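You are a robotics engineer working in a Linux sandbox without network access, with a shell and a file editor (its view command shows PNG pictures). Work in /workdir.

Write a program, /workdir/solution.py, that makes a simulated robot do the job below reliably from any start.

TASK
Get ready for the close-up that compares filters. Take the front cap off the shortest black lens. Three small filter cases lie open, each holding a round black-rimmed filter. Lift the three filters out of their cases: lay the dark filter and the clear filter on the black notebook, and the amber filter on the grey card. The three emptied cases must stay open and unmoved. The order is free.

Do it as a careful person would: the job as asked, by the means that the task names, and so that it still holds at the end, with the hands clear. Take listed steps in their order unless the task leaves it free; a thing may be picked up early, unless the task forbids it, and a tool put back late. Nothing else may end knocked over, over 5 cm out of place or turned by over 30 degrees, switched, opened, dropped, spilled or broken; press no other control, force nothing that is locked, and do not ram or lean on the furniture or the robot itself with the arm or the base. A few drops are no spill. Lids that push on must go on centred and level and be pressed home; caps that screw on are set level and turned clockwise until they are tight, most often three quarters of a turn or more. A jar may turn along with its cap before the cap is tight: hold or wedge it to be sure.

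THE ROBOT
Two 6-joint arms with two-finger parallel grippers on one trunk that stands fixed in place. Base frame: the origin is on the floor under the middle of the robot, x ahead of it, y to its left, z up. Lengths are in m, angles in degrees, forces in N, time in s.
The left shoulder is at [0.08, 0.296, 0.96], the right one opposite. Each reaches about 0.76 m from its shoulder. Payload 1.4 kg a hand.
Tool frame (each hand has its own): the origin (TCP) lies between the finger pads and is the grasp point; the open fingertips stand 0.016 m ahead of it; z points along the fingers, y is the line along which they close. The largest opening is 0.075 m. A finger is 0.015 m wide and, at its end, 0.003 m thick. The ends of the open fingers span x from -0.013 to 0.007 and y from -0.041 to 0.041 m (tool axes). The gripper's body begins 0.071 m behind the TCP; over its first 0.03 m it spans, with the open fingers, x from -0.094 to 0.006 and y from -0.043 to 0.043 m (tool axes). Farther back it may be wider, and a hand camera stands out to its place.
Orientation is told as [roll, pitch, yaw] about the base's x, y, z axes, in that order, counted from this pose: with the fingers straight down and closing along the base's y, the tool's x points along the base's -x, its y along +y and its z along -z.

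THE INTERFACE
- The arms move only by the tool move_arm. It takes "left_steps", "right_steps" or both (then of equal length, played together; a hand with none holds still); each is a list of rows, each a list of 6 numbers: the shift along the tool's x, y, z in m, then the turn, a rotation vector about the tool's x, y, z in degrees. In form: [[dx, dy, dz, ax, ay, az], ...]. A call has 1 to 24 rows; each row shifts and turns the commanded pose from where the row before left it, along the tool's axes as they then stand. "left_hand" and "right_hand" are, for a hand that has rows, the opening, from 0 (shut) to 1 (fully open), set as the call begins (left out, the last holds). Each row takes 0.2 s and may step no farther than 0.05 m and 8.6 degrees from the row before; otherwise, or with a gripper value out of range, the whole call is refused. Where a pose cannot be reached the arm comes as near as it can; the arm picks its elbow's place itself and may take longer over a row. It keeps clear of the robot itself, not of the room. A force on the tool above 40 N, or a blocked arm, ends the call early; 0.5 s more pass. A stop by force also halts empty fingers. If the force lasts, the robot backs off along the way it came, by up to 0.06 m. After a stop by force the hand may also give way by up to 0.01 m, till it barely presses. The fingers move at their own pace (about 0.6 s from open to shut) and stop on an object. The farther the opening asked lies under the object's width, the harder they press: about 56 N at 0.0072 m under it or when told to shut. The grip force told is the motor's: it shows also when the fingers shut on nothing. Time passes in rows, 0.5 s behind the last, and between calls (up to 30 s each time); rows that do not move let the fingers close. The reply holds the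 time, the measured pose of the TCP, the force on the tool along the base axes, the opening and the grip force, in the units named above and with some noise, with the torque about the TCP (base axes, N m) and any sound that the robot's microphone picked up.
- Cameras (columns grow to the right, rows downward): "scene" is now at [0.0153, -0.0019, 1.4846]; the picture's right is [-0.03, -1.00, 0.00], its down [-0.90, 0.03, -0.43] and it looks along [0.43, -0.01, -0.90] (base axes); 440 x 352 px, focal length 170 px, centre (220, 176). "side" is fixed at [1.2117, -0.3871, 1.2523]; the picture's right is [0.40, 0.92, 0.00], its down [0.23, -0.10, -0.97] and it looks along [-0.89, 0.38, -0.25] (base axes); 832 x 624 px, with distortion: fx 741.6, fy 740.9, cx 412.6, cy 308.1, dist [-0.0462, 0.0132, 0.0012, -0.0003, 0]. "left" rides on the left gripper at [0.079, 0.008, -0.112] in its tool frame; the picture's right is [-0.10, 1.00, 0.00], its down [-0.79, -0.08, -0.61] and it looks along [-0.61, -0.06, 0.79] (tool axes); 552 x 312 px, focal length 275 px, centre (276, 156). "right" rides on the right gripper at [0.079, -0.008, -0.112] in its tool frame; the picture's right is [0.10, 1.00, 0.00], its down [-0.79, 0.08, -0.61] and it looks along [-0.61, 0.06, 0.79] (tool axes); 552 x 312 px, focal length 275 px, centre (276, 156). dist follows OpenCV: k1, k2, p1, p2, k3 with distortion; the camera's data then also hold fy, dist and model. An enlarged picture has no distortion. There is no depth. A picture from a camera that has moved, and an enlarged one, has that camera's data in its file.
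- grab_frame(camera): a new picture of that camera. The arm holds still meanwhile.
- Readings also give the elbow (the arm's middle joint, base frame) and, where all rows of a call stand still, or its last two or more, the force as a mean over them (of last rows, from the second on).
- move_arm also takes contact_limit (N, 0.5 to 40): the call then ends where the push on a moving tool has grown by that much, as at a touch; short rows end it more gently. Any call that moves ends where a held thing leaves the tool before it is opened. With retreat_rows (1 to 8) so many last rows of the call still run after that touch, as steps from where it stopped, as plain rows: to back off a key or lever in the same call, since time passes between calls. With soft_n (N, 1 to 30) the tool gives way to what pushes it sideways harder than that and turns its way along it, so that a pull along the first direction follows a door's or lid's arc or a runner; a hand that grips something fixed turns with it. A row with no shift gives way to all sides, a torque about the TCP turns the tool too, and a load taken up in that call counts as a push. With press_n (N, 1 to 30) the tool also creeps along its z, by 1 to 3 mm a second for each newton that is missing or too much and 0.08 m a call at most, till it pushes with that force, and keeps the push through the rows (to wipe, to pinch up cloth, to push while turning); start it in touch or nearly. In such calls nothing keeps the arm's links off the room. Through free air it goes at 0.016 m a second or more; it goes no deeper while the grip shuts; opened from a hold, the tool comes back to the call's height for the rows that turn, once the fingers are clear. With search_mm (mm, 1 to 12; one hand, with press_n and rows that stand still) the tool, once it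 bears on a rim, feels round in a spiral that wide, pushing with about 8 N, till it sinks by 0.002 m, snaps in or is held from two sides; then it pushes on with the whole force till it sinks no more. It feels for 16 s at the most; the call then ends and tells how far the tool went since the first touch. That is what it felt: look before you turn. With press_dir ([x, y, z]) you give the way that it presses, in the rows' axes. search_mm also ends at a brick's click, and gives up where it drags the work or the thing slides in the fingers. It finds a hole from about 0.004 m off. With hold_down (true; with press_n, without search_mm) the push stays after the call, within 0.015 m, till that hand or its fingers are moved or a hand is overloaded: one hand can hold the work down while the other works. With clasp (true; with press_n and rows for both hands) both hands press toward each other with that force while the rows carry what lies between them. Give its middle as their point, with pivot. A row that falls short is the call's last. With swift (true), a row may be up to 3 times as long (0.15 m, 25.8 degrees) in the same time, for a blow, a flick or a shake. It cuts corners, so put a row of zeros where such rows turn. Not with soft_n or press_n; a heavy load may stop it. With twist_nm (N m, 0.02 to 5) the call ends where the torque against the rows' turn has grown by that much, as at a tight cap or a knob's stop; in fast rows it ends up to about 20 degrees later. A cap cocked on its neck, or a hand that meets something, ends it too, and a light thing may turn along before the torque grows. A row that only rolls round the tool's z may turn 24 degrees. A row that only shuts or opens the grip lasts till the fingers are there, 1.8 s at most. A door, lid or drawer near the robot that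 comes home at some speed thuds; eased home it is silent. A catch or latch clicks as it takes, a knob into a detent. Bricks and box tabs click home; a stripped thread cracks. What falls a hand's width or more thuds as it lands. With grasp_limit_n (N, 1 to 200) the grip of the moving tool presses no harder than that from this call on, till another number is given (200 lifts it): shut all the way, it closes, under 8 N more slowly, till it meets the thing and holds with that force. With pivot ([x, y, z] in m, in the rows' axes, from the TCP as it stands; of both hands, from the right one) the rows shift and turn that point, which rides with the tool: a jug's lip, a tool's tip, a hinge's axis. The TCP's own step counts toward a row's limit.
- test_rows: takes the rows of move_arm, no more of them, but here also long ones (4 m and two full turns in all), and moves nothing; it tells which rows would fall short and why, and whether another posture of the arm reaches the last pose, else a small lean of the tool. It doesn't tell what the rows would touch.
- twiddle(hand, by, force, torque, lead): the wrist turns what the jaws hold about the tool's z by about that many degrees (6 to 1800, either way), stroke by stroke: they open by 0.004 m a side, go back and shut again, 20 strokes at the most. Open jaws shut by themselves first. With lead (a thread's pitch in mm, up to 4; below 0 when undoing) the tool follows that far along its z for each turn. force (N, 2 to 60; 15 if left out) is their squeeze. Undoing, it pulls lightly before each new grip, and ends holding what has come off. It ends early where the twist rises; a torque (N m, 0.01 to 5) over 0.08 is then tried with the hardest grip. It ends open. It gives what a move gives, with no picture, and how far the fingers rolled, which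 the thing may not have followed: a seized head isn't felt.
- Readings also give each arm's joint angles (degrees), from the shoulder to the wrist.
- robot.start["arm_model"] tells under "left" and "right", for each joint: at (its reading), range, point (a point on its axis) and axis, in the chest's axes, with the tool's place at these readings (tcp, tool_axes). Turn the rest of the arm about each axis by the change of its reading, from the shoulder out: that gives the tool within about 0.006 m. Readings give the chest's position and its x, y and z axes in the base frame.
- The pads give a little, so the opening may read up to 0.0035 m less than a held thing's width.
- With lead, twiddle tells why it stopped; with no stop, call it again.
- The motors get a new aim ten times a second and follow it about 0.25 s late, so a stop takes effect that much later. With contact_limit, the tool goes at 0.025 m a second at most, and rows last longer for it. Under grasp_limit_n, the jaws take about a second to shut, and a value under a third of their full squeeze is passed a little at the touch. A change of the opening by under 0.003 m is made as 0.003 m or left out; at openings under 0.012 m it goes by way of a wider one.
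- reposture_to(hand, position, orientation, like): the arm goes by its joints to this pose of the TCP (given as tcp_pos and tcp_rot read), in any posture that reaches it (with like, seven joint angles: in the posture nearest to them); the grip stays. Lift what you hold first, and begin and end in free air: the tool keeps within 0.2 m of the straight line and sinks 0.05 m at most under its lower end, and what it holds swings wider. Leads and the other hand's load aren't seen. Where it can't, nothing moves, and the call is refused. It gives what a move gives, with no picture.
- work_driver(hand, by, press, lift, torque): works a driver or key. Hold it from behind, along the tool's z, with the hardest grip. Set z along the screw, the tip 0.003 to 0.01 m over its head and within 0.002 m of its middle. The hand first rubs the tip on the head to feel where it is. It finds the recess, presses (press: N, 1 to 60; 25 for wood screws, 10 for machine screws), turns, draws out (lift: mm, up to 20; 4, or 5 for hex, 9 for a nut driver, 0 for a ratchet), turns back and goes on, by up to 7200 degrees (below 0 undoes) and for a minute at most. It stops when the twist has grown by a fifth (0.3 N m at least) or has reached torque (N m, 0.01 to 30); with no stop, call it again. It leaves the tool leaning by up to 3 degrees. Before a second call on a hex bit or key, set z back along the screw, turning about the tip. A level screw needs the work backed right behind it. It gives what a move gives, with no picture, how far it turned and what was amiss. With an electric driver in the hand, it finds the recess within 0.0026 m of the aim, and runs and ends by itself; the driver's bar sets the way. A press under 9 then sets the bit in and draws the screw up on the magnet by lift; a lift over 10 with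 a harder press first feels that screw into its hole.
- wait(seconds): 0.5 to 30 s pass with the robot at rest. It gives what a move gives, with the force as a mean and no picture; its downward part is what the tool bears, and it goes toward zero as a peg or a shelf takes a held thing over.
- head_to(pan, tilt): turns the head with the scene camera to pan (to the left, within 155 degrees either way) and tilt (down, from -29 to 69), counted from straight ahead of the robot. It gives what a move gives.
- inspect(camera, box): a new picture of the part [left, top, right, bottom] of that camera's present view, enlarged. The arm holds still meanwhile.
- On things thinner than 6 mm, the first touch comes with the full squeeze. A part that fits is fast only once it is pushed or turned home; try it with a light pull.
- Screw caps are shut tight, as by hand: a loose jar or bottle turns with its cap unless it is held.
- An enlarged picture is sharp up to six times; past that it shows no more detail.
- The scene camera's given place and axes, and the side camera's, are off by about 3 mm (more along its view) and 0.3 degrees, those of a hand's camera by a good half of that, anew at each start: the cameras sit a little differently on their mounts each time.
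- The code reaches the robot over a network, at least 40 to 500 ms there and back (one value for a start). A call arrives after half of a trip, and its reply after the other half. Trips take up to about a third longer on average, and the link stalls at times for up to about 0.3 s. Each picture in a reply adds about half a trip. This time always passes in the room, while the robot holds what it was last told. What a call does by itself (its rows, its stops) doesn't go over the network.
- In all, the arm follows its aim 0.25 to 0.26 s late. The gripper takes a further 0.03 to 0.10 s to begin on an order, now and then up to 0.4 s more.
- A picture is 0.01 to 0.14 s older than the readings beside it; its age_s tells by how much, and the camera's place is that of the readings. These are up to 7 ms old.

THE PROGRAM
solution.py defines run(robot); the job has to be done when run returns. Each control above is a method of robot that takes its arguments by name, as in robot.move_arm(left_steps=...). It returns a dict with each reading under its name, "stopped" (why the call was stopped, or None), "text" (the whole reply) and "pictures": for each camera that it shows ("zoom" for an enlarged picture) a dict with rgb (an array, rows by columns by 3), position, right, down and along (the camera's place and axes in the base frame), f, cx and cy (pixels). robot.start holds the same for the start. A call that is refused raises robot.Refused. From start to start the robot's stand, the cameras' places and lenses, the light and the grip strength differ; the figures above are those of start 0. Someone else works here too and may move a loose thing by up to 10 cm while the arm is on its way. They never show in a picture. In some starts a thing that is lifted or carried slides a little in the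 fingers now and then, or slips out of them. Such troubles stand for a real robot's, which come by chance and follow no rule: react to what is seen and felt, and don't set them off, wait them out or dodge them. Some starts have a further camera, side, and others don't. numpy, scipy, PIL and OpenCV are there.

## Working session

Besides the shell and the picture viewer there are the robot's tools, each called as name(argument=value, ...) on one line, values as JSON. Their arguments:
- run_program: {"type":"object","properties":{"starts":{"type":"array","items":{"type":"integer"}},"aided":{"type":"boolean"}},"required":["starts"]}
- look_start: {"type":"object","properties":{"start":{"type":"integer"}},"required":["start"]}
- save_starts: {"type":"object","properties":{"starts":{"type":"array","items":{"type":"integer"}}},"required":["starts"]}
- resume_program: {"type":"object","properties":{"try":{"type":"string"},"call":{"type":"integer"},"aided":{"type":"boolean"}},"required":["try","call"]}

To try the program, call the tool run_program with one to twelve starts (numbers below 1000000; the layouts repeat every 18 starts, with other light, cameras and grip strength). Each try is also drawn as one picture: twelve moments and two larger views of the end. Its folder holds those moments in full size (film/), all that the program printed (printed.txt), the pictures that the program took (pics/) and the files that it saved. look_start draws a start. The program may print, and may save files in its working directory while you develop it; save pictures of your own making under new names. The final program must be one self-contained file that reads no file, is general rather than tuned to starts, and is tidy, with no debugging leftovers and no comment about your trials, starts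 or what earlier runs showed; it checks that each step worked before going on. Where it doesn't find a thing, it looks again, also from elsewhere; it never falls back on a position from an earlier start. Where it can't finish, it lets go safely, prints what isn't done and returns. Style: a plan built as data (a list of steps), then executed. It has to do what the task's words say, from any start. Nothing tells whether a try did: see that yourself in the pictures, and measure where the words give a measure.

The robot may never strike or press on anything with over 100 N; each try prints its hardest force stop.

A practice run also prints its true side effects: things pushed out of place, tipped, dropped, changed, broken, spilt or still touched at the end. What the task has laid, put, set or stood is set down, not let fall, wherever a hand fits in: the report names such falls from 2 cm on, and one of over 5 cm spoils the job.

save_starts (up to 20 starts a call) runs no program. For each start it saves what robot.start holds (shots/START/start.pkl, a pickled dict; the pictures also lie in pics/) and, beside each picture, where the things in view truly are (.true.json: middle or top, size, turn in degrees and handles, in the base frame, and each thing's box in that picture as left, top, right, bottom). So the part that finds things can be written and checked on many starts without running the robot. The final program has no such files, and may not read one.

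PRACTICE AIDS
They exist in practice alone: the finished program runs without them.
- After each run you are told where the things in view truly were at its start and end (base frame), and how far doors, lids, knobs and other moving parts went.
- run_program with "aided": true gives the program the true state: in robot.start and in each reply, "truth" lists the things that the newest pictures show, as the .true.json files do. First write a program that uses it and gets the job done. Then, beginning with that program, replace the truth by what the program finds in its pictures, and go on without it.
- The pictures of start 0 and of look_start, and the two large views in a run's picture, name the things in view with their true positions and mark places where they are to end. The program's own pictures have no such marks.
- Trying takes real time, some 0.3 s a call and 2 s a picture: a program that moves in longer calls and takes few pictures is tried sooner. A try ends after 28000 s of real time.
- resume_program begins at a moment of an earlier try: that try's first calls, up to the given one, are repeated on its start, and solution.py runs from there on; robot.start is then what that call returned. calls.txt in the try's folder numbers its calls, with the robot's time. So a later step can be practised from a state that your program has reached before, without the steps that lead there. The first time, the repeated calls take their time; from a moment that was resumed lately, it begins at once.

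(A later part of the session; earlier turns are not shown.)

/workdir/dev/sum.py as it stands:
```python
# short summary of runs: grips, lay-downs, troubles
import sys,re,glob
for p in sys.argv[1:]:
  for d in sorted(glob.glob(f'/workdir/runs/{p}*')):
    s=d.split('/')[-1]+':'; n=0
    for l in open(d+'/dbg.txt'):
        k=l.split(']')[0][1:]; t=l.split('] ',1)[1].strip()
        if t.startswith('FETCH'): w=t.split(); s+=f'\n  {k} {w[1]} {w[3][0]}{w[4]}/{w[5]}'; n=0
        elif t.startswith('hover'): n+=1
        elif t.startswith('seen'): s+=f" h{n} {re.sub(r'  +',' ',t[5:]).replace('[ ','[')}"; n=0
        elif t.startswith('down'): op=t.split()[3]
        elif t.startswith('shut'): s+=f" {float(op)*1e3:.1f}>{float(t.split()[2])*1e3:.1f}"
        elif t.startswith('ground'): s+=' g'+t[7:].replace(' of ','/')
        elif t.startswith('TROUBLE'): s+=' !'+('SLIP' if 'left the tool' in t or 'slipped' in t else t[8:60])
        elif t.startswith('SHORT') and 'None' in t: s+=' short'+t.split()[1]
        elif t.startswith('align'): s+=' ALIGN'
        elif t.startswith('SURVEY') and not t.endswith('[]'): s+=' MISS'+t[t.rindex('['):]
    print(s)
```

```bash
cd /workdir; python dev/sum.py 034; ls runs | tail -20
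```

```text
034_start13:
  9 front r55/84 h3 [1.0 -1.4 0.3 -0.9] 62.9>59.2
  76 amber r16/-45 h3 [0.8 -0.6 0.5 -0.0] 63.8>59.2 g0/81
  115 clear l24/-46 h2 [1.1 -0.5 0.0 0.2] 64.1>59.2 g0/81
  151 dark l16/46 h2 [-1.0 0.1 0.4 0.2] 64.1>58.0 g0/81
034_start14:
  9 front r55/84 h2 [1.5 -0.5 0.4 -0.4] 63.0>59.4
  75 amber r24/44 h2 [1.7 0.4 -0.0 -0.0] 64.2>59.2 g0/82
  114 clear l28/-46 h2 [0.9 -1.4 -1.0 0.5] 64.0>56.6 h4 [-1.7 0.8 -1.1 0.1] 63.7>59.2 g0/81
  171 dark l24/46 h5 [-1.1 0.6 0.7 0.2] 64.0>58.9 !SLIP
  202 dark l16/-7 h4 [-1.1 0.8 -2.6 0.3] 70.1>59.5 g0/78
034_start15:
  9 front r55/81 h2 [0.4 -0.6 -0.3 -0.1] 63.0>59.1
  74 amber r16/-46 h3 [-0.9 -0.7 0.7 -0.4] 64.1>59.6 g0/79
  113 clear l24/-46 h2 [1.6 -1.3 0.6 -0.0] 64.1>58.8 g0/81
  147 dark l16/47 h1 [-2.8 -0.8 1.3 0.8] 64.1>58.0 g0/81
034_start16:
  9 front r55/84 h2 [0.0 0.3 0.1 0.1] 63.0>59.2 !SLIP MISS['front cap'] MISS['front cap'] ALIGN MISS['front cap'] ALIGN MISS['front cap']
  77 front r55/84 h2 [1.7 -2.1 1.6 -0.0] 63.0>54.2 h2 [-2.9 0.8 -1.6 -0.2] 63.3>54.2 h2 [-1.6 -0.1 -0.5 0.5] 63.0>54.2 h3 [-0.2 0.6 -0.4 -0.6] 63.0>54.2 !the fingers do not close on its rim
  160 amber r24/44 h2 [-0.4 0.4 -0.2 0.2] 63.7>56.3 h2 [0.2 0.1 0.0 0.0] 64.0>59.2 !SLIP
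  203 clear l28/-50 h3 [-1.5 0.8 -0.2 0.2] 64.0>59.2 g0/82
  241 dark l24/47 h2 [-1.0 1.3 0.8 0.1] 63.7>58.8 g0/82
034_start17:
  9 front r55/81 h2 [1.7 -0.8 0.0 -0.6] 63.1>59.3
  76 amber r28/44 h3 [-0.3 -0.0 -0.3 -0.0] 64.0>59.1 g0/83
  116 clear l32/-45 h3 [-1.1 -0.8 1.2 0.5] 64.0>58.7 g0/83
  153 dark l24/42 h2 [-0.4 0.4 1.1 -0.3] 63.8>59.1 g0/82
034_start20:
  9 front r55/84 h2 [-1.3 0.5 -0.8 -0.3] 63.2>59.2
  82 amber r24/44 h2 [-0.5 1.2 -1.0 -0.2] 64.1>59.2 g0/81
  123 clear l28/-45 h3 [-0.0 0.4 0.0 -0.1] 64.1>59.2 g0/82
  162 dark l20/41 h3 [0.4 0.1 -0.1 -0.7] 63.5>58.9 g0/82
034_start21:
  9 front r55/87 h2 [-0.4 -0.2 0.2 -0.2] 62.9>59.5
  76 amber r20/-45 h3 [-0.1 0.9 0.1 0.0] 63.8>59.5 g0/80
  121 clear l20/-45 h2 [1.1 1.6 -0.8 0.2] 64.1>59.0 g0/80
  158 dark l16/48 h3 [-1.3 0.6 0.3 0.0] 64.1>59.3 g0/81
034_start22:
  9 front r55/81 h2 [1.3 -1.3 0.7 -0.5] 63.0>59.2
  77 amber r16/-46 h3 [-1.0 -0.7 -0.3 -0.1] 64.0>59.2 g0/80
  117 clear l24/-47 h3 [0.2 1.5 -0.5 0.0] 64.5>59.2 g0/81
  157 dark l16/46 h3 [-0.9 -0.6 -1.0 0.3] 64.5>62.2 h2 [-1.3 -0.6 -1.8 0.2] 64.0>62.2 h2 [-2.2 0.2 1.0 0.5] 64.0>57.8 !SLIP
  219 dark l16/-11 h3 [-0.6 -1.0 -1.2 0.3] 69.5>59.0 g0/81
029_start0
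029_start2
029_start4
029_start5
030_start10
030_start12
030_start8
030_start9
031_start5
032_start4
032_start5
033_start4
034_start13
034_start14
034_start15
034_start16
034_start17
034_start20
034_start21
034_start22
```

```bash
cd /workdir; cat dev/p1.py
```

```text
"""Uncap the short lens and lay the three filters out on the notebook and the grey card.

The head camera maps the table. A hand then fits the thing's outline in its own camera, steers
by that fit until its fingertips straddle the rim, carries the thing low and sets it down by
touch. A new map checks every step, and whatever is not in its place is fetched again.
"""
import itertools
from contextlib import suppress
from dataclasses import dataclass, field, replace
from typing import Callable

import cv2
import numpy as np

MM = 1e-3
DEG = np.pi / 180
UP = np.array([0.0, 0.0, 1.0])
LEVEL = np.eye(3)


# ---------------------------------------------------------------------------- geometry

def turn(vector):
    return cv2.Rodrigues(np.array(vector, float))[0]


def turn_vector(matrix):
    return cv2.Rodrigues(matrix)[0].ravel()


def tilt_of(rot):
    """The smallest rotation that takes the vertical to the z axis of rot."""
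    axis = np.cross(UP, rot[:, 2])
    return turn(axis / np.sinc(np.arctan2(np.linalg.norm(axis), rot[2, 2]) / np.pi))


def hand_rot(yaw, lean):
    """Tool axes with the fingers leaning forward from straight down, heading along yaw."""
    return turn(UP * yaw) @ turn([0, -lean, 0]) @ np.diag([-1.0, 1.0, -1.0])


def apart(a, b):
    return float(np.linalg.norm((np.asarray(a) - b)[:2]))


def lathe(*rings):
    """Corners of a convex turned solid from its (radius, height) pairs in mm."""
    a = np.linspace(0, 2 * np.pi, 48, endpoint=False)
    return MM * np.vstack([np.c_[r * np.cos(a), r * np.sin(a), np.full(len(a), z)] for r, z in rings])


def block(xs, ys, zs):
    """Corners of a box from its limits in mm."""
    return MM * np.array(list(itertools.product(xs, ys, zs)), float)


def hull_of(pixels):
    """Corner order, side lengths and outward normals of the convex hull of picture points."""
    order = cv2.convexHull(pixels.astype(np.float32), returnPoints=False)[:, 0]
    sides = np.roll(pixels[order], -1, 0) - pixels[order]
    lengths = np.linalg.norm(sides, axis=1) + 1e-9
    return order, lengths, np.c_[sides[:, 1], -sides[:, 0]] / lengths[:, None]


def depth_in(pixels, corners):
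    """How far each picture point lies inside the hull of the corners (negative outside)."""
    order, _, normals = hull_of(corners)
    return ((corners[order] * normals).sum(1) - pixels @ normals.T).min(1)


# ---------------------------------------------------------------------------- shapes

@dataclass(eq=False)
class Shape:
    """Convex solids standing on z = 0.

    ledge is the height at which a thing laid on it, or a fingertip beside its disc, comes to rest;
    opening is how wide the fingers go round the disc; usable tells which of its silhouette is sharp;
    window is the edge of its glass; below the height of glossy its wall mirrors the table.
    """
    solids: list
    ledge: float = 0.0
    opening: float = 0.0
    usable: Callable = None
    window: np.ndarray = None
    glossy: float = -1.0

    @property
    def top(self):
        return max(solid[:, 2].max() for solid in self.solids)


DISC_RADIUS, DISC_HEIGHT = 30.2 * MM, 7.3 * MM
LENS_RADIUS = 38 * MM
CASE_PAD = (75.6 * MM, 67.6 * MM)
CASE_FLOOR = np.array([0.95, 1.12, 1.85])
CASE_LABEL = block((43, 116), (-33, 10), (2, 8))

OPEN_CASE = Shape([block((-39, 118), (-36, 36), (0, 11))], 6.3 * MM)
CASED_FILTER = Shape([block((-37.8, 37.8), (-33.8, 33.8), (1.85, 3)), lathe((34.4, 3), (34.4, 5.9)),
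                      lathe((30.2, 5), (30.2, 10.3))], 5.9 * MM, 64 * MM,
                     lambda rim: rim[:, 2] > 2.5 * MM, lathe((26.7, 7.5)))
CAPPED_LENS = Shape([lathe((33.5, 0), (33.5, 14)), lathe((31, 14), (36.6, 23), (36.6, 44)),
                     lathe((36.9, 44.5), (36.9, 53.6)), lathe((35.2, 53), (35.2, 58), (34.3, 59.8)),
                     lathe((32.4, 59), (32.4, 63)), lathe((30, 63), (30, 66.9), (27.5, 69))], 63 * MM, 63 * MM)
BARREL = Shape(CAPPED_LENS.solids[:-1], usable=lambda rim: rim[:, 2] < 56 * MM)
LOOSE_FILTER = Shape([lathe((29, 0), (30.2, 2), (30.2, 7.3))], 1.5 * MM, 70 * MM,
                     window=lathe((26.7, 4.5)), glossy=3 * MM)
LOOSE_CAP = Shape([lathe((28.5, 0), (30, 2), (30, 5.9), (27.5, 8))], 1.5 * MM, 70 * MM)
BOARDS = {"notebook": Shape([block((-105, 105), (-75, 75), (0, 13))], 13 * MM),
          "grey card": Shape([block((-65, 65), (-50, 50), (0, 2))], 2 * MM)}

DARK, CLEAR, AMBER, CAP = "dark filter", "clear filter", "amber filter", "front cap"
FILTERS = (DARK, CLEAR, AMBER)

# The hand in its tool frame. TIP lies midway between the lowest corners of the leaning fingers.
TIP = np.array([4.5, 0, 15.4]) * MM
FULL_OPENING = 75 * MM
FINGER_END = MM * np.array([[4.5, 0, 15.4], [-6.4, 0, 15.5], [-29.3, 0, -10.4], [4.5, 0, -10.4],
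                            [4.5, 2.76, 15.4], [4.5, 7.38, -10.4]]) - TIP
FINGER_ROOT = np.vstack([FINGER_END[[2, 3, 5]], block((-64, 5), (0, 14), (-40,)) - TIP,
                         block((-64, 5), (0, 28), (-70, -58)) - TIP])
HAND_BODY = block((-100, 6), (-60, 60), (-105, -62)) - TIP
HAND_CAMERA = MM * np.array([[x, y, z] for x, z in ((82, -136), (100, -125), (90, -107), (72, -119))
                             for y in (-20, 20)]) - TIP


def both_fingers(part, opening):
    return [(part + [0, opening / 2, 0]) * [1, side, 1] for side in (1, -1)]


HAND_POINTS = np.array([a + share * (b - a)
                        for solid in both_fingers(FINGER_ROOT, LOOSE_FILTER.opening) + [HAND_BODY, HAND_CAMERA]
                        for a, b in itertools.combinations(solid, 2) for share in np.linspace(0, 1, 5)])


@dataclass(eq=False)
class Thing:
    """A shape at a pose: pos is the middle of its foot."""
    shape: Shape
    pos: np.ndarray
    rot: np.ndarray = field(default_factory=lambda: LEVEL)

    @property
    def corners(self):
        return np.vstack(self.shape.solids) @ self.rot.T + self.pos

    @property
    def face(self):
        return self.pos + self.rot[:, 2] * self.shape.top

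    @property
    def top(self):
        return self.corners[:, 2].max()

    def inside(self, points):
        """How far points lie within the footprint, seen from above (negative outside)."""
        return depth_in(np.atleast_2d(points)[:, :2], self.corners[:, :2])


# ---------------------------------------------------------------------------- pictures

class View:
    """A picture with its pinhole camera."""

    def __init__(self, rgb, eye, axes, f, centre):
        self.rgb, self.eye, self.axes, self.f, self.centre = rgb, eye, axes, f, centre
        self.size = np.array(rgb.shape[1::-1])

    @classmethod
    def of(cls, picture):
        return cls(np.asarray(picture["rgb"], np.float32), np.array(picture["position"], float),
                   np.array([picture["right"], picture["down"], picture["along"]], float),
                   float(picture["f"]), np.array([picture["cx"], picture["cy"]], float) - 0.5)

    def project(self, points):
        local = (points - self.eye) @ self.axes.T
        return self.centre + self.f * local[..., :2] / np.maximum(local[..., 2:], 5 * MM)

    def scale(self, point):
        """Pixels a metre at that point."""
        return self.f / max((point - self.eye) @ self.axes[2], 5 * MM)

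    def margin(self, pixels):
        return np.minimum(pixels, self.size - 1 - pixels).min(-1)

    def box_round(self, points):
        """The part of the picture that holds the points, or None if they are out of view."""
        pixels = self.project(points)
        low, high = np.maximum(pixels.min(0), 0), np.minimum(pixels.max(0), self.size)
        return [int(v) for v in (*low, *high)] if (high - low).min() > 12 else None

    def edge_image(self, point, on_black=False):
        """Brightness in which black things stand out from their ground, without thin glints."""
        width = int(round(MM * self.scale(point))) | 1
        red, _, blue = cv2.split(self.rgb)
        image = np.log(self.rgb.sum(2) + 20) if on_black else np.sqrt(np.maximum(red - 0.3 * blue, 0) + 5)
        return cv2.morphologyEx(image, cv2.MORPH_OPEN, np.ones((width, width), np.uint8))


def sample(image, pixels):
    pixels = np.asarray(pixels, np.float32)
    flat = pixels.reshape(len(pixels), -1, 2)
    values = cv2.remap(image, flat[..., 0], flat[..., 1], cv2.INTER_LINEAR, borderMode=cv2.BORDER_REPLICATE)
    return values.reshape(pixels.shape[:-1] + image.shape[2:])


def slopes(image, blur):
    smooth = cv2.GaussianBlur(image, (0, 0), blur)
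    return np.dstack([cv2.Sobel(smooth, cv2.CV_32F, *order) for order in ((1, 0), (0, 1))])


def paint(image, pixels, value):
    cv2.fillConvexPoly(image, cv2.convexHull(np.clip(pixels, -3e4, 3e4).astype(np.int32)), value)


class Outline:
    """Fits a dark shape to the edges in a picture, in which hidden solids cover parts of it.

    Its silhouette is darker than what lies beyond; edges of glass and gloss may go either way.
    """

    def __init__(self, view, image, shape, near, hidden=()):
        self.view, self.shape = view, shape
        self.hidden = [view.project(solid) for solid in hidden]
        scale = view.scale(near)
        self.image = cv2.GaussianBlur(image, (0, 0), max(0.7, 0.25 * MM * scale))
        self.fine, self.coarse = (slopes(image, max(blur * MM * scale, 1.0)) for blur in (0.4, 1.0))
        self.faint = np.percentile(np.linalg.norm(self.fine, axis=2), 70) + 1e-6
        self.coarse /= np.linalg.norm(self.coarse, axis=2, keepdims=True) + 0.4 * np.percentile(abs(self.coarse), 98)
        for other in self.hidden:
            paint(self.coarse, other, (0, 0))

    def points(self, rot, pos, spacing=1.5 * MM, occluded=True):
        """Points on visible edges in the shape's frame, their normals in the picture, and which go either way."""
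        view, shape, scale = self.view, self.shape, self.view.scale(pos)
        flat = [view.project(solid @ rot.T + pos) for solid in shape.solids]
        parts = [(solid, flat[:k] + flat[k + 1:]) for k, solid in enumerate(shape.solids)]
        found = []
        for part, others in parts + [(shape.window, [])] * (shape.window is not None):
            order, lengths, outward = hull_of(view.project(part @ rot.T + pos))
            ends = np.cumsum(lengths)
            along = np.linspace(0, ends[-1], min(int(ends[-1] / (spacing * scale)), 600) + 3)[1:-1]
            side = np.searchsorted(ends, along)
            share = ((ends[side] - along) / lengths[side])[:, None]
            rim = share * part[order[side]] + (1 - share) * part[np.roll(order, -1)[side]]
            pixels = view.project(rim @ rot.T + pos)
            keep = view.margin(pixels) > 3
            for other in others:
                keep &= depth_in(pixels, other) < 0
            for other in self.hidden if occluded else ():
                keep &= depth_in(pixels, other) < -1.5 * MM * scale
            if shape.usable:
                keep &= shape.usable(rim)
            found.append((rim[keep], outward[side][keep], (part is shape.window) | (rim[keep, 2] < shape.glossy)))
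        return [np.concatenate(column) for column in zip(*found)]

    def slide(self, rot, pos, reach):
        """The position within reach, across the view, at which the shape meets the most edge."""
        view, scale = self.view, self.view.scale(pos)
        points, normals, either = self.points(rot, pos, 3 * MM, occluded=False)
        if len(points) < 10:
            return pos
        steps = np.arange(-reach, reach + MM / 2, MM)
        shifts = np.array(list(itertools.product(steps, steps)))
        met = (sample(self.coarse, view.project(points @ rot.T + pos) + shifts[:, None] * scale) * normals).sum(2)
        return pos + shifts[np.argmax(np.where(either, abs(met), met).sum(1))] @ view.axes[:2]

    def support(self, rot, pos):
        """The share of the shape's edges that lie along edges of the picture."""
        points, normals, either = self.points(rot, pos)
        if len(points) < 20:
            return 0.0
        slope = sample(self.fine, self.view.project(points @ rot.T + pos))
        strength = np.linalg.norm(slope, axis=1) + 1e-9
        along = (slope * normals).sum(1) / strength
        return float(np.mean(along ** 8 * (either | (along > 0)) * strength / (strength + self.faint)))

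    def edges(self, pixels, normals, either, reach):
        """Distance along each normal to the best step in brightness, and that step's strength."""
        steps = np.arange(-np.ceil(reach) - 1, np.ceil(reach) + 1.1, 0.5)
        profile = sample(self.image, pixels[:, None] + steps[:, None] * normals[:, None])
        slope, steps = profile[:, 2:] - profile[:, :-2], steps[1:-1]
        slope[either] = abs(slope[either])
        best = np.argmax((slope * np.exp(-0.5 * (steps / reach) ** 2))[:, 1:-1], 1) + 1
        before, peak, after = (slope[np.arange(len(best)), best + k] for k in (-1, 0, 1))
        fine = np.clip(0.5 * (before - after) / np.minimum(before - 2 * peak + after, -1e-6), -1, 1)
        return steps[best] + 0.5 * fine, np.where((peak >= before) & (peak >= after), np.maximum(peak, 0), 0)

    def fit(self, rot, pos, spread, reaches, start=np.zeros(6)):
        """Refine a pose whose shift and turn are uncertain by spread, beginning with those of start.

        Returns rot, pos and their support.
        """
        view, scale, spread = self.view, self.view.scale(pos), np.asarray(spread, float)
        moved = np.array(start)
        for reach in reaches:
            now_rot, now_pos = turn(moved[3:]) @ rot, pos + moved[:3]
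            points, normals, either = self.points(now_rot, now_pos)
            if len(points) < 20:
                return rot, pos, 0.0
            arms = points @ now_rot.T
            pixels = view.project(arms + now_pos)
            offsets, strength = self.edges(pixels, normals, either, max(reach * MM * scale, 2.0))
            weights = np.clip(strength / (0.6 * np.percentile(strength, 75) + 1e-6), 0, 1) ** 2
            shift = np.stack([((view.project(arms + now_pos + 1e-5 * axis) - pixels) * normals).sum(1)
                              for axis in np.eye(3)], 1) / 1e-5
            jacobian = np.c_[shift, np.cross(arms, shift)]
            noise, step = max(reach * MM * scale / 3, 0.5), np.zeros(6)
            for _ in range(5):
                miss = (offsets - jacobian @ step) / noise
                trust = weights / (1 + miss ** 2) / (2 * noise) ** 2
                step = np.linalg.solve(jacobian.T @ (jacobian * trust[:, None]) + np.diag(spread ** -2),
                                       jacobian.T @ (trust * offsets) - moved / spread ** 2)
            moved += step
        rot, pos = turn(moved[3:]) @ rot, pos + moved[:3]
        return rot, pos, self.support(rot, pos)

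    def search(self, rot, pos, spread, reach):
        """The best fit within reach. Shadows and glass draw edges side by side, so it begins at several poses."""
        ray = (pos - self.view.eye) / np.linalg.norm(pos - self.view.eye)
        tilts = [np.zeros(3)]
        if spread[3] > 5 * DEG:
            tilts += [turn(UP * way * DEG)[0] * spread[3] * (1 + way % 60 / 30) for way in range(0, 360, 30)]
        starts = [np.r_[self.slide(turn(tilt) @ rot, pos + ray * depth, reach) - pos, tilt]
                  for tilt in tilts for depth in (0, -10 * MM, 10 * MM)]
        best = max((self.fit(rot, pos, spread, (4, 3, 2, 1.5, 1, 1), start) for start in starts), key=lambda fit: fit[2])
        nudges = np.vstack([2 * MM * self.view.axes[:2], 6 * MM * ray])
        starts = [np.r_[best[1] - pos + nudge, turn_vector(best[0] @ rot.T)] for nudge in (*nudges, *-nudges)]
        return max([best] + [self.fit(rot, pos, spread, (2.5, 2, 1.5, 1, 1), start) for start in starts],
                   key=lambda fit: fit[2])


def against_wood(rgb):
    """The picture's colours relative to the table's wood, which undoes exposure and colour cast."""
    small = rgb[::3, ::3].reshape(-1, 3)
    wood = (small[:, 0] > 1.35 * small[:, 2]) & (small[:, 0] > 70)
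    if wood.sum() < 50:
        return rgb / np.float32([200, 165, 95])
    lit = small[wood][:, 0] >= np.percentile(small[wood][:, 0], 30)
    return rgb / np.median(small[wood][lit], 0)


def lightness(relative):
    return relative[..., :2].mean(-1)


def greyness(relative):
    """About 0 on wood, lit or shaded, and about 0.75 on white, grey or black."""
    return np.log((relative[..., 2] + 0.03) / (relative[..., 0] + 0.03))


def is_wood(relative):
    return (greyness(relative) < 0.36) & (lightness(relative) > 0.2)


def disc_kinds(face, ground):
    """Which discs may show this colour when they lie on a ground of that colour."""
    if lightness(face) < min(0.25, 0.55 * lightness(ground)):
        return DARK, CAP
    return (AMBER,) if greyness(face) < greyness(ground) - 0.33 else (CLEAR,)


# ---------------------------------------------------------------------------- the table's map

def band(distance, low, high):
    """Weights that average over the region where the distance lies between low and high."""
    region = (distance > low) & (distance < high)
    return region / max(region.sum(), 1)


class TableMap(View):
    """Pictures from one viewpoint, redrawn as the table seen from above at 1 mm a pixel.

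    Unless its extent is given, the table is the wood and what that encloses. The rest is not known.
    """

    NEAR, FAR, HALF_WIDTH = 0.30, 0.78, 0.63
    COARSE = 3

    def __init__(self, views, height, hidden=(), extent=None):
        self.height = height
        eye = views[0].eye
        rows, columns = round((self.FAR - self.NEAR) / MM), round(2 * self.HALF_WIDTH / MM)
        super().__init__(np.ones((rows, columns, 3), np.float32), eye,
                         np.array([[0, -1.0, 0], [-1.0, 0, 0], [0, 0, -1.0]]), (eye[2] - height) / MM,
                         np.array([self.HALF_WIDTH - eye[1], self.FAR - eye[0]]) / MM)
        self.ground = self.point(np.stack(np.meshgrid(np.arange(columns), np.arange(rows)), -1))
        best = np.zeros((rows, columns))
        for view in views:
            seen = np.ones(view.rgb.shape[:2], np.float32)
            for outline in hidden:
                paint(seen, outline, 0)
            pixels = view.project(self.ground)
            margin = view.margin(pixels) * (sample(seen, pixels) > 0.99)
            better = margin > best
            self.rgb[better] = sample(against_wood(view.rgb), pixels)[better]
            best[better] = margin[better]
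        self.smooth = cv2.GaussianBlur(self.rgb, (0, 0), 1.0)
        self.wood = is_wood(self.smooth)
        if extent is None:
            _, regions = cv2.connectedComponents(np.pad(np.uint8(~self.wood | (best <= 0)), 1, constant_values=1))
            extent = (regions != regions[0, 0])[1:-1, 1:-1]
        self.known = extent & (best > 0)

    def align(self, view):
        """The view with its camera turned until its wood agrees best with this map's."""
        known = self.known[::6, ::6]
        points, signs = self.ground[::6, ::6][known], np.where(self.wood[::6, ::6][known], 0.0, 1.0)
        other = cv2.GaussianBlur(np.float32(~is_wood(against_wood(view.rgb))), (0, 0), 2.0)

        def turned(swing):
            return View(view.rgb, view.eye, view.axes @ turn(swing), view.f, view.centre)

        def agreement(swing):
            pixels = turned(swing).project(points)
            seen = view.margin(pixels) > 0
            return np.corrcoef(sample(other, pixels[seen]), signs[seen])[0, 1]

        best = np.zeros(3)
        for step in np.array([3, 1, 0.3]) * DEG:
            best = max(best + step * np.array(list(itertools.product(range(-2, 3), repeat=3))), key=agreement)
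        dbg("  align", best / DEG, round(agreement(best), 2))  #DBG
        return turned(best)

    def point(self, pixels, above=0.0):
        """The point at that height over the table which shows at these pixels."""
        rays = np.concatenate([(pixels - self.centre) / self.f, np.ones(np.shape(pixels)[:-1] + (1,))], -1)
        return self.eye + rays @ self.axes * (self.eye[2] - self.height - above)

    def evidence(self, mask, ignore=()):
        """A mask at coarse scale: +1 where it holds, -1 where not, 0 where nothing can be told."""
        signed = np.where(mask, 1, -1).astype(np.float32) * self.known
        for solid in ignore:
            paint(signed, self.project(solid), 0)
        return cv2.resize(signed, None, fx=1 / self.COARSE, fy=1 / self.COARSE, interpolation=cv2.INTER_AREA)

    def match(self, shape, layers, yaws, radius, count):
        """Best poses of a pattern. layers(x, y) pairs evidence with weights in the shape's frame."""
        above = shape.top / 2
        steps = np.arange(-radius, radius + MM, self.COARSE * MM)
        steps = (steps - steps.mean()) * (self.eye[2] - self.height - above) / (self.eye[2] - self.height)
        x, y = np.meshgrid(-steps, -steps, indexing="ij")
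        scores = []
        for yaw in yaws:
            parts = layers(x * np.cos(yaw) + y * np.sin(yaw), y * np.cos(yaw) - x * np.sin(yaw))
            scores.append(sum(cv2.filter2D(evidence, -1, np.float32(weights), borderType=cv2.BORDER_CONSTANT)
                              for evidence, weights in parts))
        best, which = np.max(scores, 0), np.argmax(scores, 0)
        found = []
        for _ in range(count):
            row, column = np.unravel_index(np.argmax(best), best.shape)
            pos = self.point((np.array([column, row]) + 0.5) * self.COARSE - 0.5, above) - above * UP
            found.append((float(best[row, column]), Thing(shape, pos, turn(UP * yaws[which[row, column]]))))
            cv2.circle(best, (int(column), int(row)), 60 // self.COARSE, -1, -1)
        return found

    def refine(self, thing, reach=0.0):
        """The thing moved on the table to where its outline fits best, and how well it fits."""
        outline = Outline(self, self.rgb[..., 0] - 0.15 * self.rgb[..., 2], Shape(thing.shape.solids), thing.pos)
        pos = outline.slide(thing.rot, thing.pos, reach) if reach else thing.pos
        rot, pos, support = outline.fit(thing.rot, pos, [4 * MM] * 2 + [1e-5] * 3 + [4 * DEG], (3, 3, 2))
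        dbg('  refine', round(support, 2))  #DBG
        return Thing(thing.shape, pos, rot), support

    def find_board(self, name, ignore):
        shape, light = BOARDS[name], lightness(self.smooth)
        shade = light < 0.5 if name == "notebook" else (light > 0.22) & (light < 1.05)
        inside, other = self.evidence(~self.wood & shade), self.evidence(~self.wood, ignore)
        half = shape.solids[0].max(0)

        def layers(x, y):
            out = np.maximum(abs(x) - half[0], abs(y) - half[1])
            return [(inside, 0.3 * band(out, -1, 0)),
                    (other, 0.3 * band(out, -10 * MM, 0) - 0.4 * band(out, 0, 10 * MM))]

        (score, board), = self.match(shape, layers, np.arange(-88, 92, 4) * DEG, 0.15, 1)
        dbg("  board", name, round(score, 2))  #DBG
        return board if score > 0.55 else None

    def find_cases(self):
        light = lightness(self.smooth)
        black = self.evidence(~self.wood & (light < 0.36))
        white = self.evidence(~self.wood & (light > 0.42))
        low, high = CASE_LABEL.min(0), CASE_LABEL.max(0)

        def layers(x, y):
            out = np.maximum(abs(x) - CASE_PAD[0] / 2, abs(y) - CASE_PAD[1] / 2)
            pad = np.maximum(out, DISC_RADIUS - np.hypot(x, y))
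            label = np.maximum(np.maximum(low[0] - x, x - high[0]), np.maximum(low[1] - y, y - high[1]))
            return [(black, 0.4 * band(pad, -1, 0) - 0.25 * band(out, 3 * MM, 11 * MM)),
                    (white, 0.25 * band(label, -1, 0) - 0.1 * band(label, 3 * MM, 11 * MM))]

        cases = []
        for score, rough in self.match(CASED_FILTER, layers, np.arange(-180, 180, 6) * DEG, 0.135, len(FILTERS)):
            dbg("  case", round(score, 2))  #DBG
            if score > 0.5:
                fine, support = self.refine(rough)
                case = fine if support > 0.4 else rough
                cases.append(Thing(OPEN_CASE, case.pos, case.rot))
        return cases

    def find_lens(self, ignore):
        """The short lens; a taller one does not fit its silhouette."""
        black = self.evidence(~self.wood & (lightness(self.smooth) < 0.3), ignore)
        pixels = (np.argwhere(np.ones_like(black))[:, ::-1] + 0.5) * self.COARSE - 0.5
        best = 0.5, None
        for _, blob in self.match(CAPPED_LENS, lambda x, y: [(black, band(np.hypot(x, y), -1, LENS_RADIUS))],
                                  [0.0], 0.05, 3):
            lens = Thing(CAPPED_LENS, self.refine(blob, 25 * MM)[0].pos)
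            depth = depth_in(pixels, self.project(lens.corners))
            score = black.ravel() @ (0.6 * band(depth, 0, np.inf) - 0.4 * band(depth, -12, -3))
            dbg("  lens", round(score, 2))  #DBG
            best = max(best, (score, lens), key=lambda pair: pair[0])
        return best[1]

    def find_rims(self):
        """Pixels on which a black rim of a filter's size may be centred, each with its contrast, the plainest first."""
        light = cv2.GaussianBlur(np.log(lightness(self.rgb) + 0.02), (0, 0), 0.8)
        light[~self.known] = np.nan
        pad, step = 45, 2
        padded = np.pad(light, pad, constant_values=np.nan)

        def at(radius, angle):
            row, column = pad + round(radius * np.sin(angle)), pad + round(radius * np.cos(angle))
            return padded[row:row + len(light):step, column:column + light.shape[1]:step]

        contrast = [np.mean([(at(35, a) + at(37, a) - at(28, a) - at(29, a)) / 2
                             for a in (sector + np.array([-7.5, 0, 7.5])) * DEG], 0)
                    for sector in np.arange(0, 360, 22.5)]
        score = np.float32(np.sort(np.nan_to_num(contrast), 0)[2:9].mean(0))
        rims = []
        while score.max() > 0.05 and len(rims) < 16:
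            row, column = np.unravel_index(np.argmax(score), score.shape)
            rims.append((np.array([column, row], float) * step, score.max()))
            if score.max() > 0.2: dbg("  rim", round(float(score.max()), 2), self.point(rims[-1][0])[:2] / MM)  #DBG
            cv2.circle(score, (int(column), int(row)), 25 // step, -1, -1)
        return rims

    def shows_filter(self, disc):
        """Whether the outline of a filter fits near that pose, however it leans."""
        outline = Outline(self, np.log(self.rgb.sum(2) + 0.13), LOOSE_FILTER, disc.pos)
        support = outline.search(disc.rot, disc.pos, [5 * MM] * 3 + [12 * DEG] * 2 + [1e-5], 10 * MM)[2]
        dbg("  faint", disc.pos / MM, round(support, 2))  #DBG
        return support > 0.62

    def colour(self, pixel, inner, outer):
        """The middling colour of an annulus round a pixel; its radii are in mm."""
        a = np.arange(0, 360, 7.5) * DEG
        ring = pixel + np.linspace(inner, outer, 8)[:, None, None] * np.c_[np.cos(a), np.sin(a)]
        return np.median(sample(self.rgb, ring).reshape(-1, 3), 0)

    def bare_spots(self):
        """Points of the table with room for a disc and the fingers, well away from its front edge."""
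        room = cv2.distanceTransform(np.pad(np.uint8(self.wood & self.known), 1), cv2.DIST_L2, 5)[1:-1, 1:-1] * MM
        x = self.ground[..., 0]
        beyond = np.where(~self.known & (x < self.NEAR + 0.13), x, self.NEAR).max(0)
        front = np.percentile(beyond[abs(self.ground[0, :, 1]) < 0.4], 80)
        return self.ground[::10, ::10][((room > DISC_RADIUS + 18 * MM) & (x > front + 85 * MM))[::10, ::10]]
```

```bash
cd /workdir; cat dev/p2.py; cat dev/dbg.py; cat dev/build.sh
```

```text
# ---------------------------------------------------------------------------- the robot

TABLE_HEIGHT = 0.90
TRAVEL_HEIGHT = TABLE_HEIGHT + 0.10
GRIP_FORCE, CAP_FORCE, BARREL_FORCE = 6.0, 14.0, 35.0
# The straighter the elbow, the less exactly the hand follows its aim.
LEAST_BEND, STEADY_BEND = 30 * DEG, 42 * DEG
TOUCH_STEP = 2.5 * MM
DISC_GRIP = 2 * DISC_RADIUS - 8 * MM


class Trouble(Exception):
    """Something did not go as it should."""


class Rig:
    """The robot's controls, its latest readings and its arms."""

    def __init__(self, robot):
        self.robot, self.readings = robot, robot.start
        self.arms = [Arm(self, "left", 1), Arm(self, "right", -1)]

    def call(self, control, **arguments):
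        try:
            reply = getattr(self.robot, control)(**arguments)
        except self.robot.Refused as refusal:
            raise Trouble(f"{control} was refused: {refusal}") from refusal
        if "left_tcp_pos" in reply:
            self.readings = reply
        LOG.append((control, arguments, reply, TAG[0]))  #DBG
        return reply

    def picture(self, camera):
        return View.of(self.call("grab_frame", camera=camera)["pictures"][camera])

    def zoom(self, camera, box):
        return View.of(self.call("inspect", camera=camera, box=box)["pictures"]["zoom"])


class Chain:
    """The joints of one arm, to tell beforehand which poses it reaches and how it gives way."""

    STIFFNESS = np.array([80.0, 80.0, 80.0, 10.0, 10.0, 10.0])
    ELBOW = 2

    def __init__(self, model, chest):
        self.moving = moving = np.linalg.norm(model["axis"], axis=1) > 0.5
        self.angles, self.limits = (np.array(model[key])[moving] * DEG for key in ("at", "range"))
        self.points = np.array(model["point"])[moving] + chest
        self.axes = np.array([axis / np.linalg.norm(axis) for axis in np.array(model["axis"])[moving]])
        self.rot = turn(turn_vector(np.array(model["tool_axes"]).T))
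        self.tip = np.array(model["tcp"]) + chest + self.rot @ TIP

    def forward(self, changes):
        rot, shift, axes, points = LEVEL, np.zeros(3), [], []
        for axis, point, change in zip(self.axes, self.points, changes):
            axes.append(rot @ axis)
            points.append(rot @ point + shift)
            rot = rot @ turn(axis * change)
            shift = points[-1] - rot @ point
        tip = rot @ self.tip + shift
        return rot @ self.rot, tip, np.c_[np.cross(axes, tip - points), axes].T

    def reaches(self, rot, tip, margin=6 * DEG, bend=0.0):
        """Whether it reaches that pose with every joint clear of its limits and the elbow bent so far."""
        changes = np.zeros(len(self.angles))
        for _ in range(25):
            now_rot, now_tip, jacobian = self.forward(changes)
            error = np.r_[tip - now_tip, turn_vector(rot @ now_rot.T)]
            if np.linalg.norm(error) < 0.5 * MM:
                angles = self.angles + changes
                slack = np.minimum(angles - self.limits[:, 0], self.limits[:, 1] - angles)
                return slack.min() > margin and angles[self.ELBOW] > bend
            step = np.linalg.solve(jacobian.T @ jacobian + 1e-5 * np.eye(len(changes)), jacobian.T @ error)
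            changes += step * min(1.0, 0.4 / abs(step).max())
        return False

    def leaned(self, rot, tip):
        """That pose, leaning further forward if the wrist cannot point down so steeply there."""
        rots = (rot @ turn([0, -more, 0]) for more in np.arange(0, 41, 4) * DEG)
        return next((each for each in rots if self.reaches(each, tip, 10 * DEG, LEAST_BEND)), rot), tip

    def give(self, angles, force):
        """The shift and turn of the hand under a force on TIP, at these joint readings."""
        jacobian = self.forward(np.array(angles)[self.moving] * DEG - self.angles)[2]
        return np.split(jacobian @ (force @ jacobian[:3] / self.STIFFNESS), 2)


class Arm:
    """One arm. A pose is the tool's axes and the place of TIP, as the motors read them.

    The readings are some degrees and millimetres off. tilt and offset tell how the room showed
    in them when the hand camera last fitted something level.
    """

    def __init__(self, rig, side, sign):
        self.rig, self.side, self.sign = rig, side, sign
        self.chain = Chain(rig.robot.start["arm_model"][side], rig.robot.start["chest position"])
        self.aim = rot, tip = self.pose()
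        view = View.of(rig.robot.start["pictures"][side])
        self.camera = View(view.rgb, (view.eye - tip) @ rot, view.axes @ rot, view.f, view.centre)
        self.mount_errors = []
        self.tilt, self.offset = LEVEL, np.zeros(3)

    def read(self, name):
        return self.rig.readings[f"{self.side}_{name}"]

    def pose(self):
        roll, pitch, yaw = np.array(self.read("tcp_rot")) * DEG
        rot = turn(UP * yaw) @ turn([0, pitch, 0]) @ turn([roll, 0, 0]) @ hand_rot(0, 0)
        return rot, self.read("tcp_pos") + rot @ TIP

    @property
    def tip(self):
        return self.pose()[1]

    @property
    def width(self):
        return self.read("gripper_width")

    @property
    def eye(self):
        rot, tip = self.pose()
        return tip + rot @ self.camera.eye

    def holds_disc(self):
        return -5 * MM < self.width - 2 * DISC_RADIUS < 1.2 * MM and self.read("finger_force") > 1.5

    def play(self, rows, **options):
        """Send the rows. After a stop or a row out of reach the robot aims where the hand is."""
        for first in range(0, len(rows), 24):
            reply = self.rig.call("move_arm", **{f"{self.side}_steps": rows[first:first + 24]}, **options)
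            if reply["stopped"] or "out of reach" in reply["text"]:
                short, self.aim = np.linalg.norm(self.tip - self.aim[1]), self.pose()
                dbg("SHORT", round(short / MM), reply["stopped"])  #DBG
                if reply["stopped"] or short > 25 * MM:
                    raise Trouble(f"the {self.side} arm stopped: {reply['stopped'] or 'out of reach'}")
                return

    def move(self, *poses, pace=35 * MM):
        """Aim along straight legs, each eased in and out, at no more than pace a row."""
        rows = []
        for end_rot, end_tip in poses:
            start_rot, start_tip = rot, tip = self.aim
            swing = turn_vector(end_rot @ start_rot.T)
            length = max(np.linalg.norm(end_tip - start_tip) / pace, np.linalg.norm(swing) / (8 * DEG))
            count = 1 + int(np.pi / 2 * length)
            for share in (1 - np.cos(np.arange(1, count + 1) * np.pi / count)) / 2:
                next_rot, next_tip = turn(swing * share) @ start_rot, start_tip + share * (end_tip - start_tip)
                shift = next_tip - next_rot @ TIP - (tip - rot @ TIP)
                rows.append(np.r_[shift @ rot, turn_vector(rot.T @ next_rot) / DEG].tolist())
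                rot, tip = next_rot, next_tip
            self.aim = end_rot, end_tip
        self.play(rows)

    def shift(self, by, pace=12 * MM):
        self.move((self.aim[0], self.aim[1] + by), pace=pace)

    def relax(self):
        """Aim where the hand is, so that it stops pressing and friction holds it."""
        self.move(self.pose())

    def push(self, rot, tip, force):
        """Aim beyond a pose so that the hand, if it is held there, exerts just that force."""
        shift, swing = self.chain.give(self.read("joint angles"), force)
        self.move((turn(swing) @ rot, tip + shift), pace=5 * MM)

    def sink_to(self, rot, tip):
        """Come to a pose from above and from one side, so that friction and play act alike each time."""
        now_rot, now_tip = self.pose()
        rot, tip = rot @ now_rot.T @ self.aim[0], self.aim[1] + tip - now_tip
        aside = turn(rot @ [1.5 * DEG, 0, 1.5 * DEG]) @ rot, tip + 18 * MM * UP - 8 * MM * rot[:, 1]
        self.move(aside, (rot, tip + 14 * MM * UP), (rot, tip), pace=8 * MM)

    def touch_down(self, floor, normal, doubt):
        """Lower the hand until it stalls, and take the push off again.

        TIP is expected to stall at the floor point; it goes no further beyond that than doubt.
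        """
        gaps = [(self.tip - floor) @ normal]
        while gaps[-1] > -doubt and len(gaps) < 35:
            self.shift(-normal * np.clip(gaps[-1] - 10 * MM, TOUCH_STEP, 40 * MM))
            gaps.append((self.tip - floor) @ normal)
            state(self, f"   down {gaps[-1] / MM:.1f}")  #DBG
            steps = 1 if max(gaps[-1], doubt) < 2 * MM else 2
            if len(gaps) > steps + 1 and gaps[-1 - steps] - gaps[-1] < MM:
                self.shift(normal * steps * TOUCH_STEP)
                return

    def grip(self, opening, force=GRIP_FORCE):
        self.play([[0.0] * 6], **{f"{self.side}_hand": min(opening / FULL_OPENING, 1.0)}, grasp_limit_n=force)

    def let_go(self):
        """Open just enough to free what is held, and lift the fingers clear of it."""
        self.relax()
        if self.read("finger_force") > 1.5:
            self.grip(self.width + 8 * MM)
        self.shift(UP * 28 * MM)

    def rise(self):
        """Straight up to where the hand passes over everything."""
        rot, tip = self.pose()
        self.move(self.chain.leaned(rot, tip + UP * max(TRAVEL_HEIGHT - tip[2], 0)), pace=25 * MM)

    def park(self):
        """Beside the table and out of the head camera's view."""
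        place = np.array([0.26, self.sign * 0.52, TRAVEL_HEIGHT + 0.01])
        for _ in range(3):
            if apart(self.tip, place) > 30 * MM:
                with suppress(Trouble):
                    self.rise()
                    self.move((hand_rot(self.sign * 45 * DEG, 20 * DEG), place))

    def own_solids(self):
        """The parts of the hand that its camera sees."""
        rot, tip = self.pose()
        solids = both_fingers(FINGER_END, self.width) + both_fingers(FINGER_ROOT, self.width) + [HAND_BODY]
        return [solid @ rot.T + tip for solid in solids]

    def look_at(self, points):
        """An enlarged picture of the points and of the fingertips, which tell where the camera sits."""
        rot, tip = self.pose()
        ends = both_fingers(block((-8, 4), (0, 12), (-18, 6)), self.width)
        view = self.rig.zoom(self.side, self.camera.box_round(np.vstack([(points - tip) @ rot] + ends)))
        fingers = Outline(view, view.edge_image(tip),
                          Shape(both_fingers(FINGER_END, self.width), usable=lambda rim: rim[:, 2] > -16 * MM), tip)
        _, pos, support = fingers.fit(rot, fingers.slide(rot, tip, 5 * MM), [3 * MM] * 3 + [1e-5] * 3,
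                                      (3, 2, 1.5, 1, 1))
        if support > 0.65:
            self.mount_errors.append((pos - tip) @ rot)
        dbg("   fingers", (pos - tip) @ rot / MM, round(support, 2))  #DBG
        return self.corrected(view)

    def corrected(self, view):
        """The view with the camera where the fingertips have shown it to sit."""
        if self.mount_errors:
            view.eye = view.eye - self.pose()[0] @ np.median(self.mount_errors, 0)
        return view


import pickle  #DBG
LOG, TAG, SIGHTS = [], [""], []  #DBG
np.set_printoptions(suppress=True, precision=1, linewidth=200, floatmode="fixed")  #DBG
LINES = []  #DBG
def dbg(*a):  #DBG
    LINES.append(f"[{len(LOG)}] " + " ".join(str(x) for x in a))  #DBG
def dump():  #DBG
    pickle.dump(LOG, open("log.pkl", "wb"))  #DBG
    pickle.dump(SIGHTS, open("sights.pkl", "wb"))  #DBG
    open("dbg.txt", "w").write("\n".join(LINES) + "\n")  #DBG
def state(arm, tag):  #DBG
    r, t = arm.pose()  #DBG
    dbg(tag, "w", arm.width, arm.read("finger_force"), "tip", t / MM, "lag", (t - arm.aim[1]) / MM, "F", arm.read("ft_force"))  #DBG
#!/bin/sh
cd /workdir
cat dev/p1.py dev/dbg.py dev/p2.py dev/p3.py > solution.py
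python3 -c "import ast;ast.parse(open('solution.py').read())"
```

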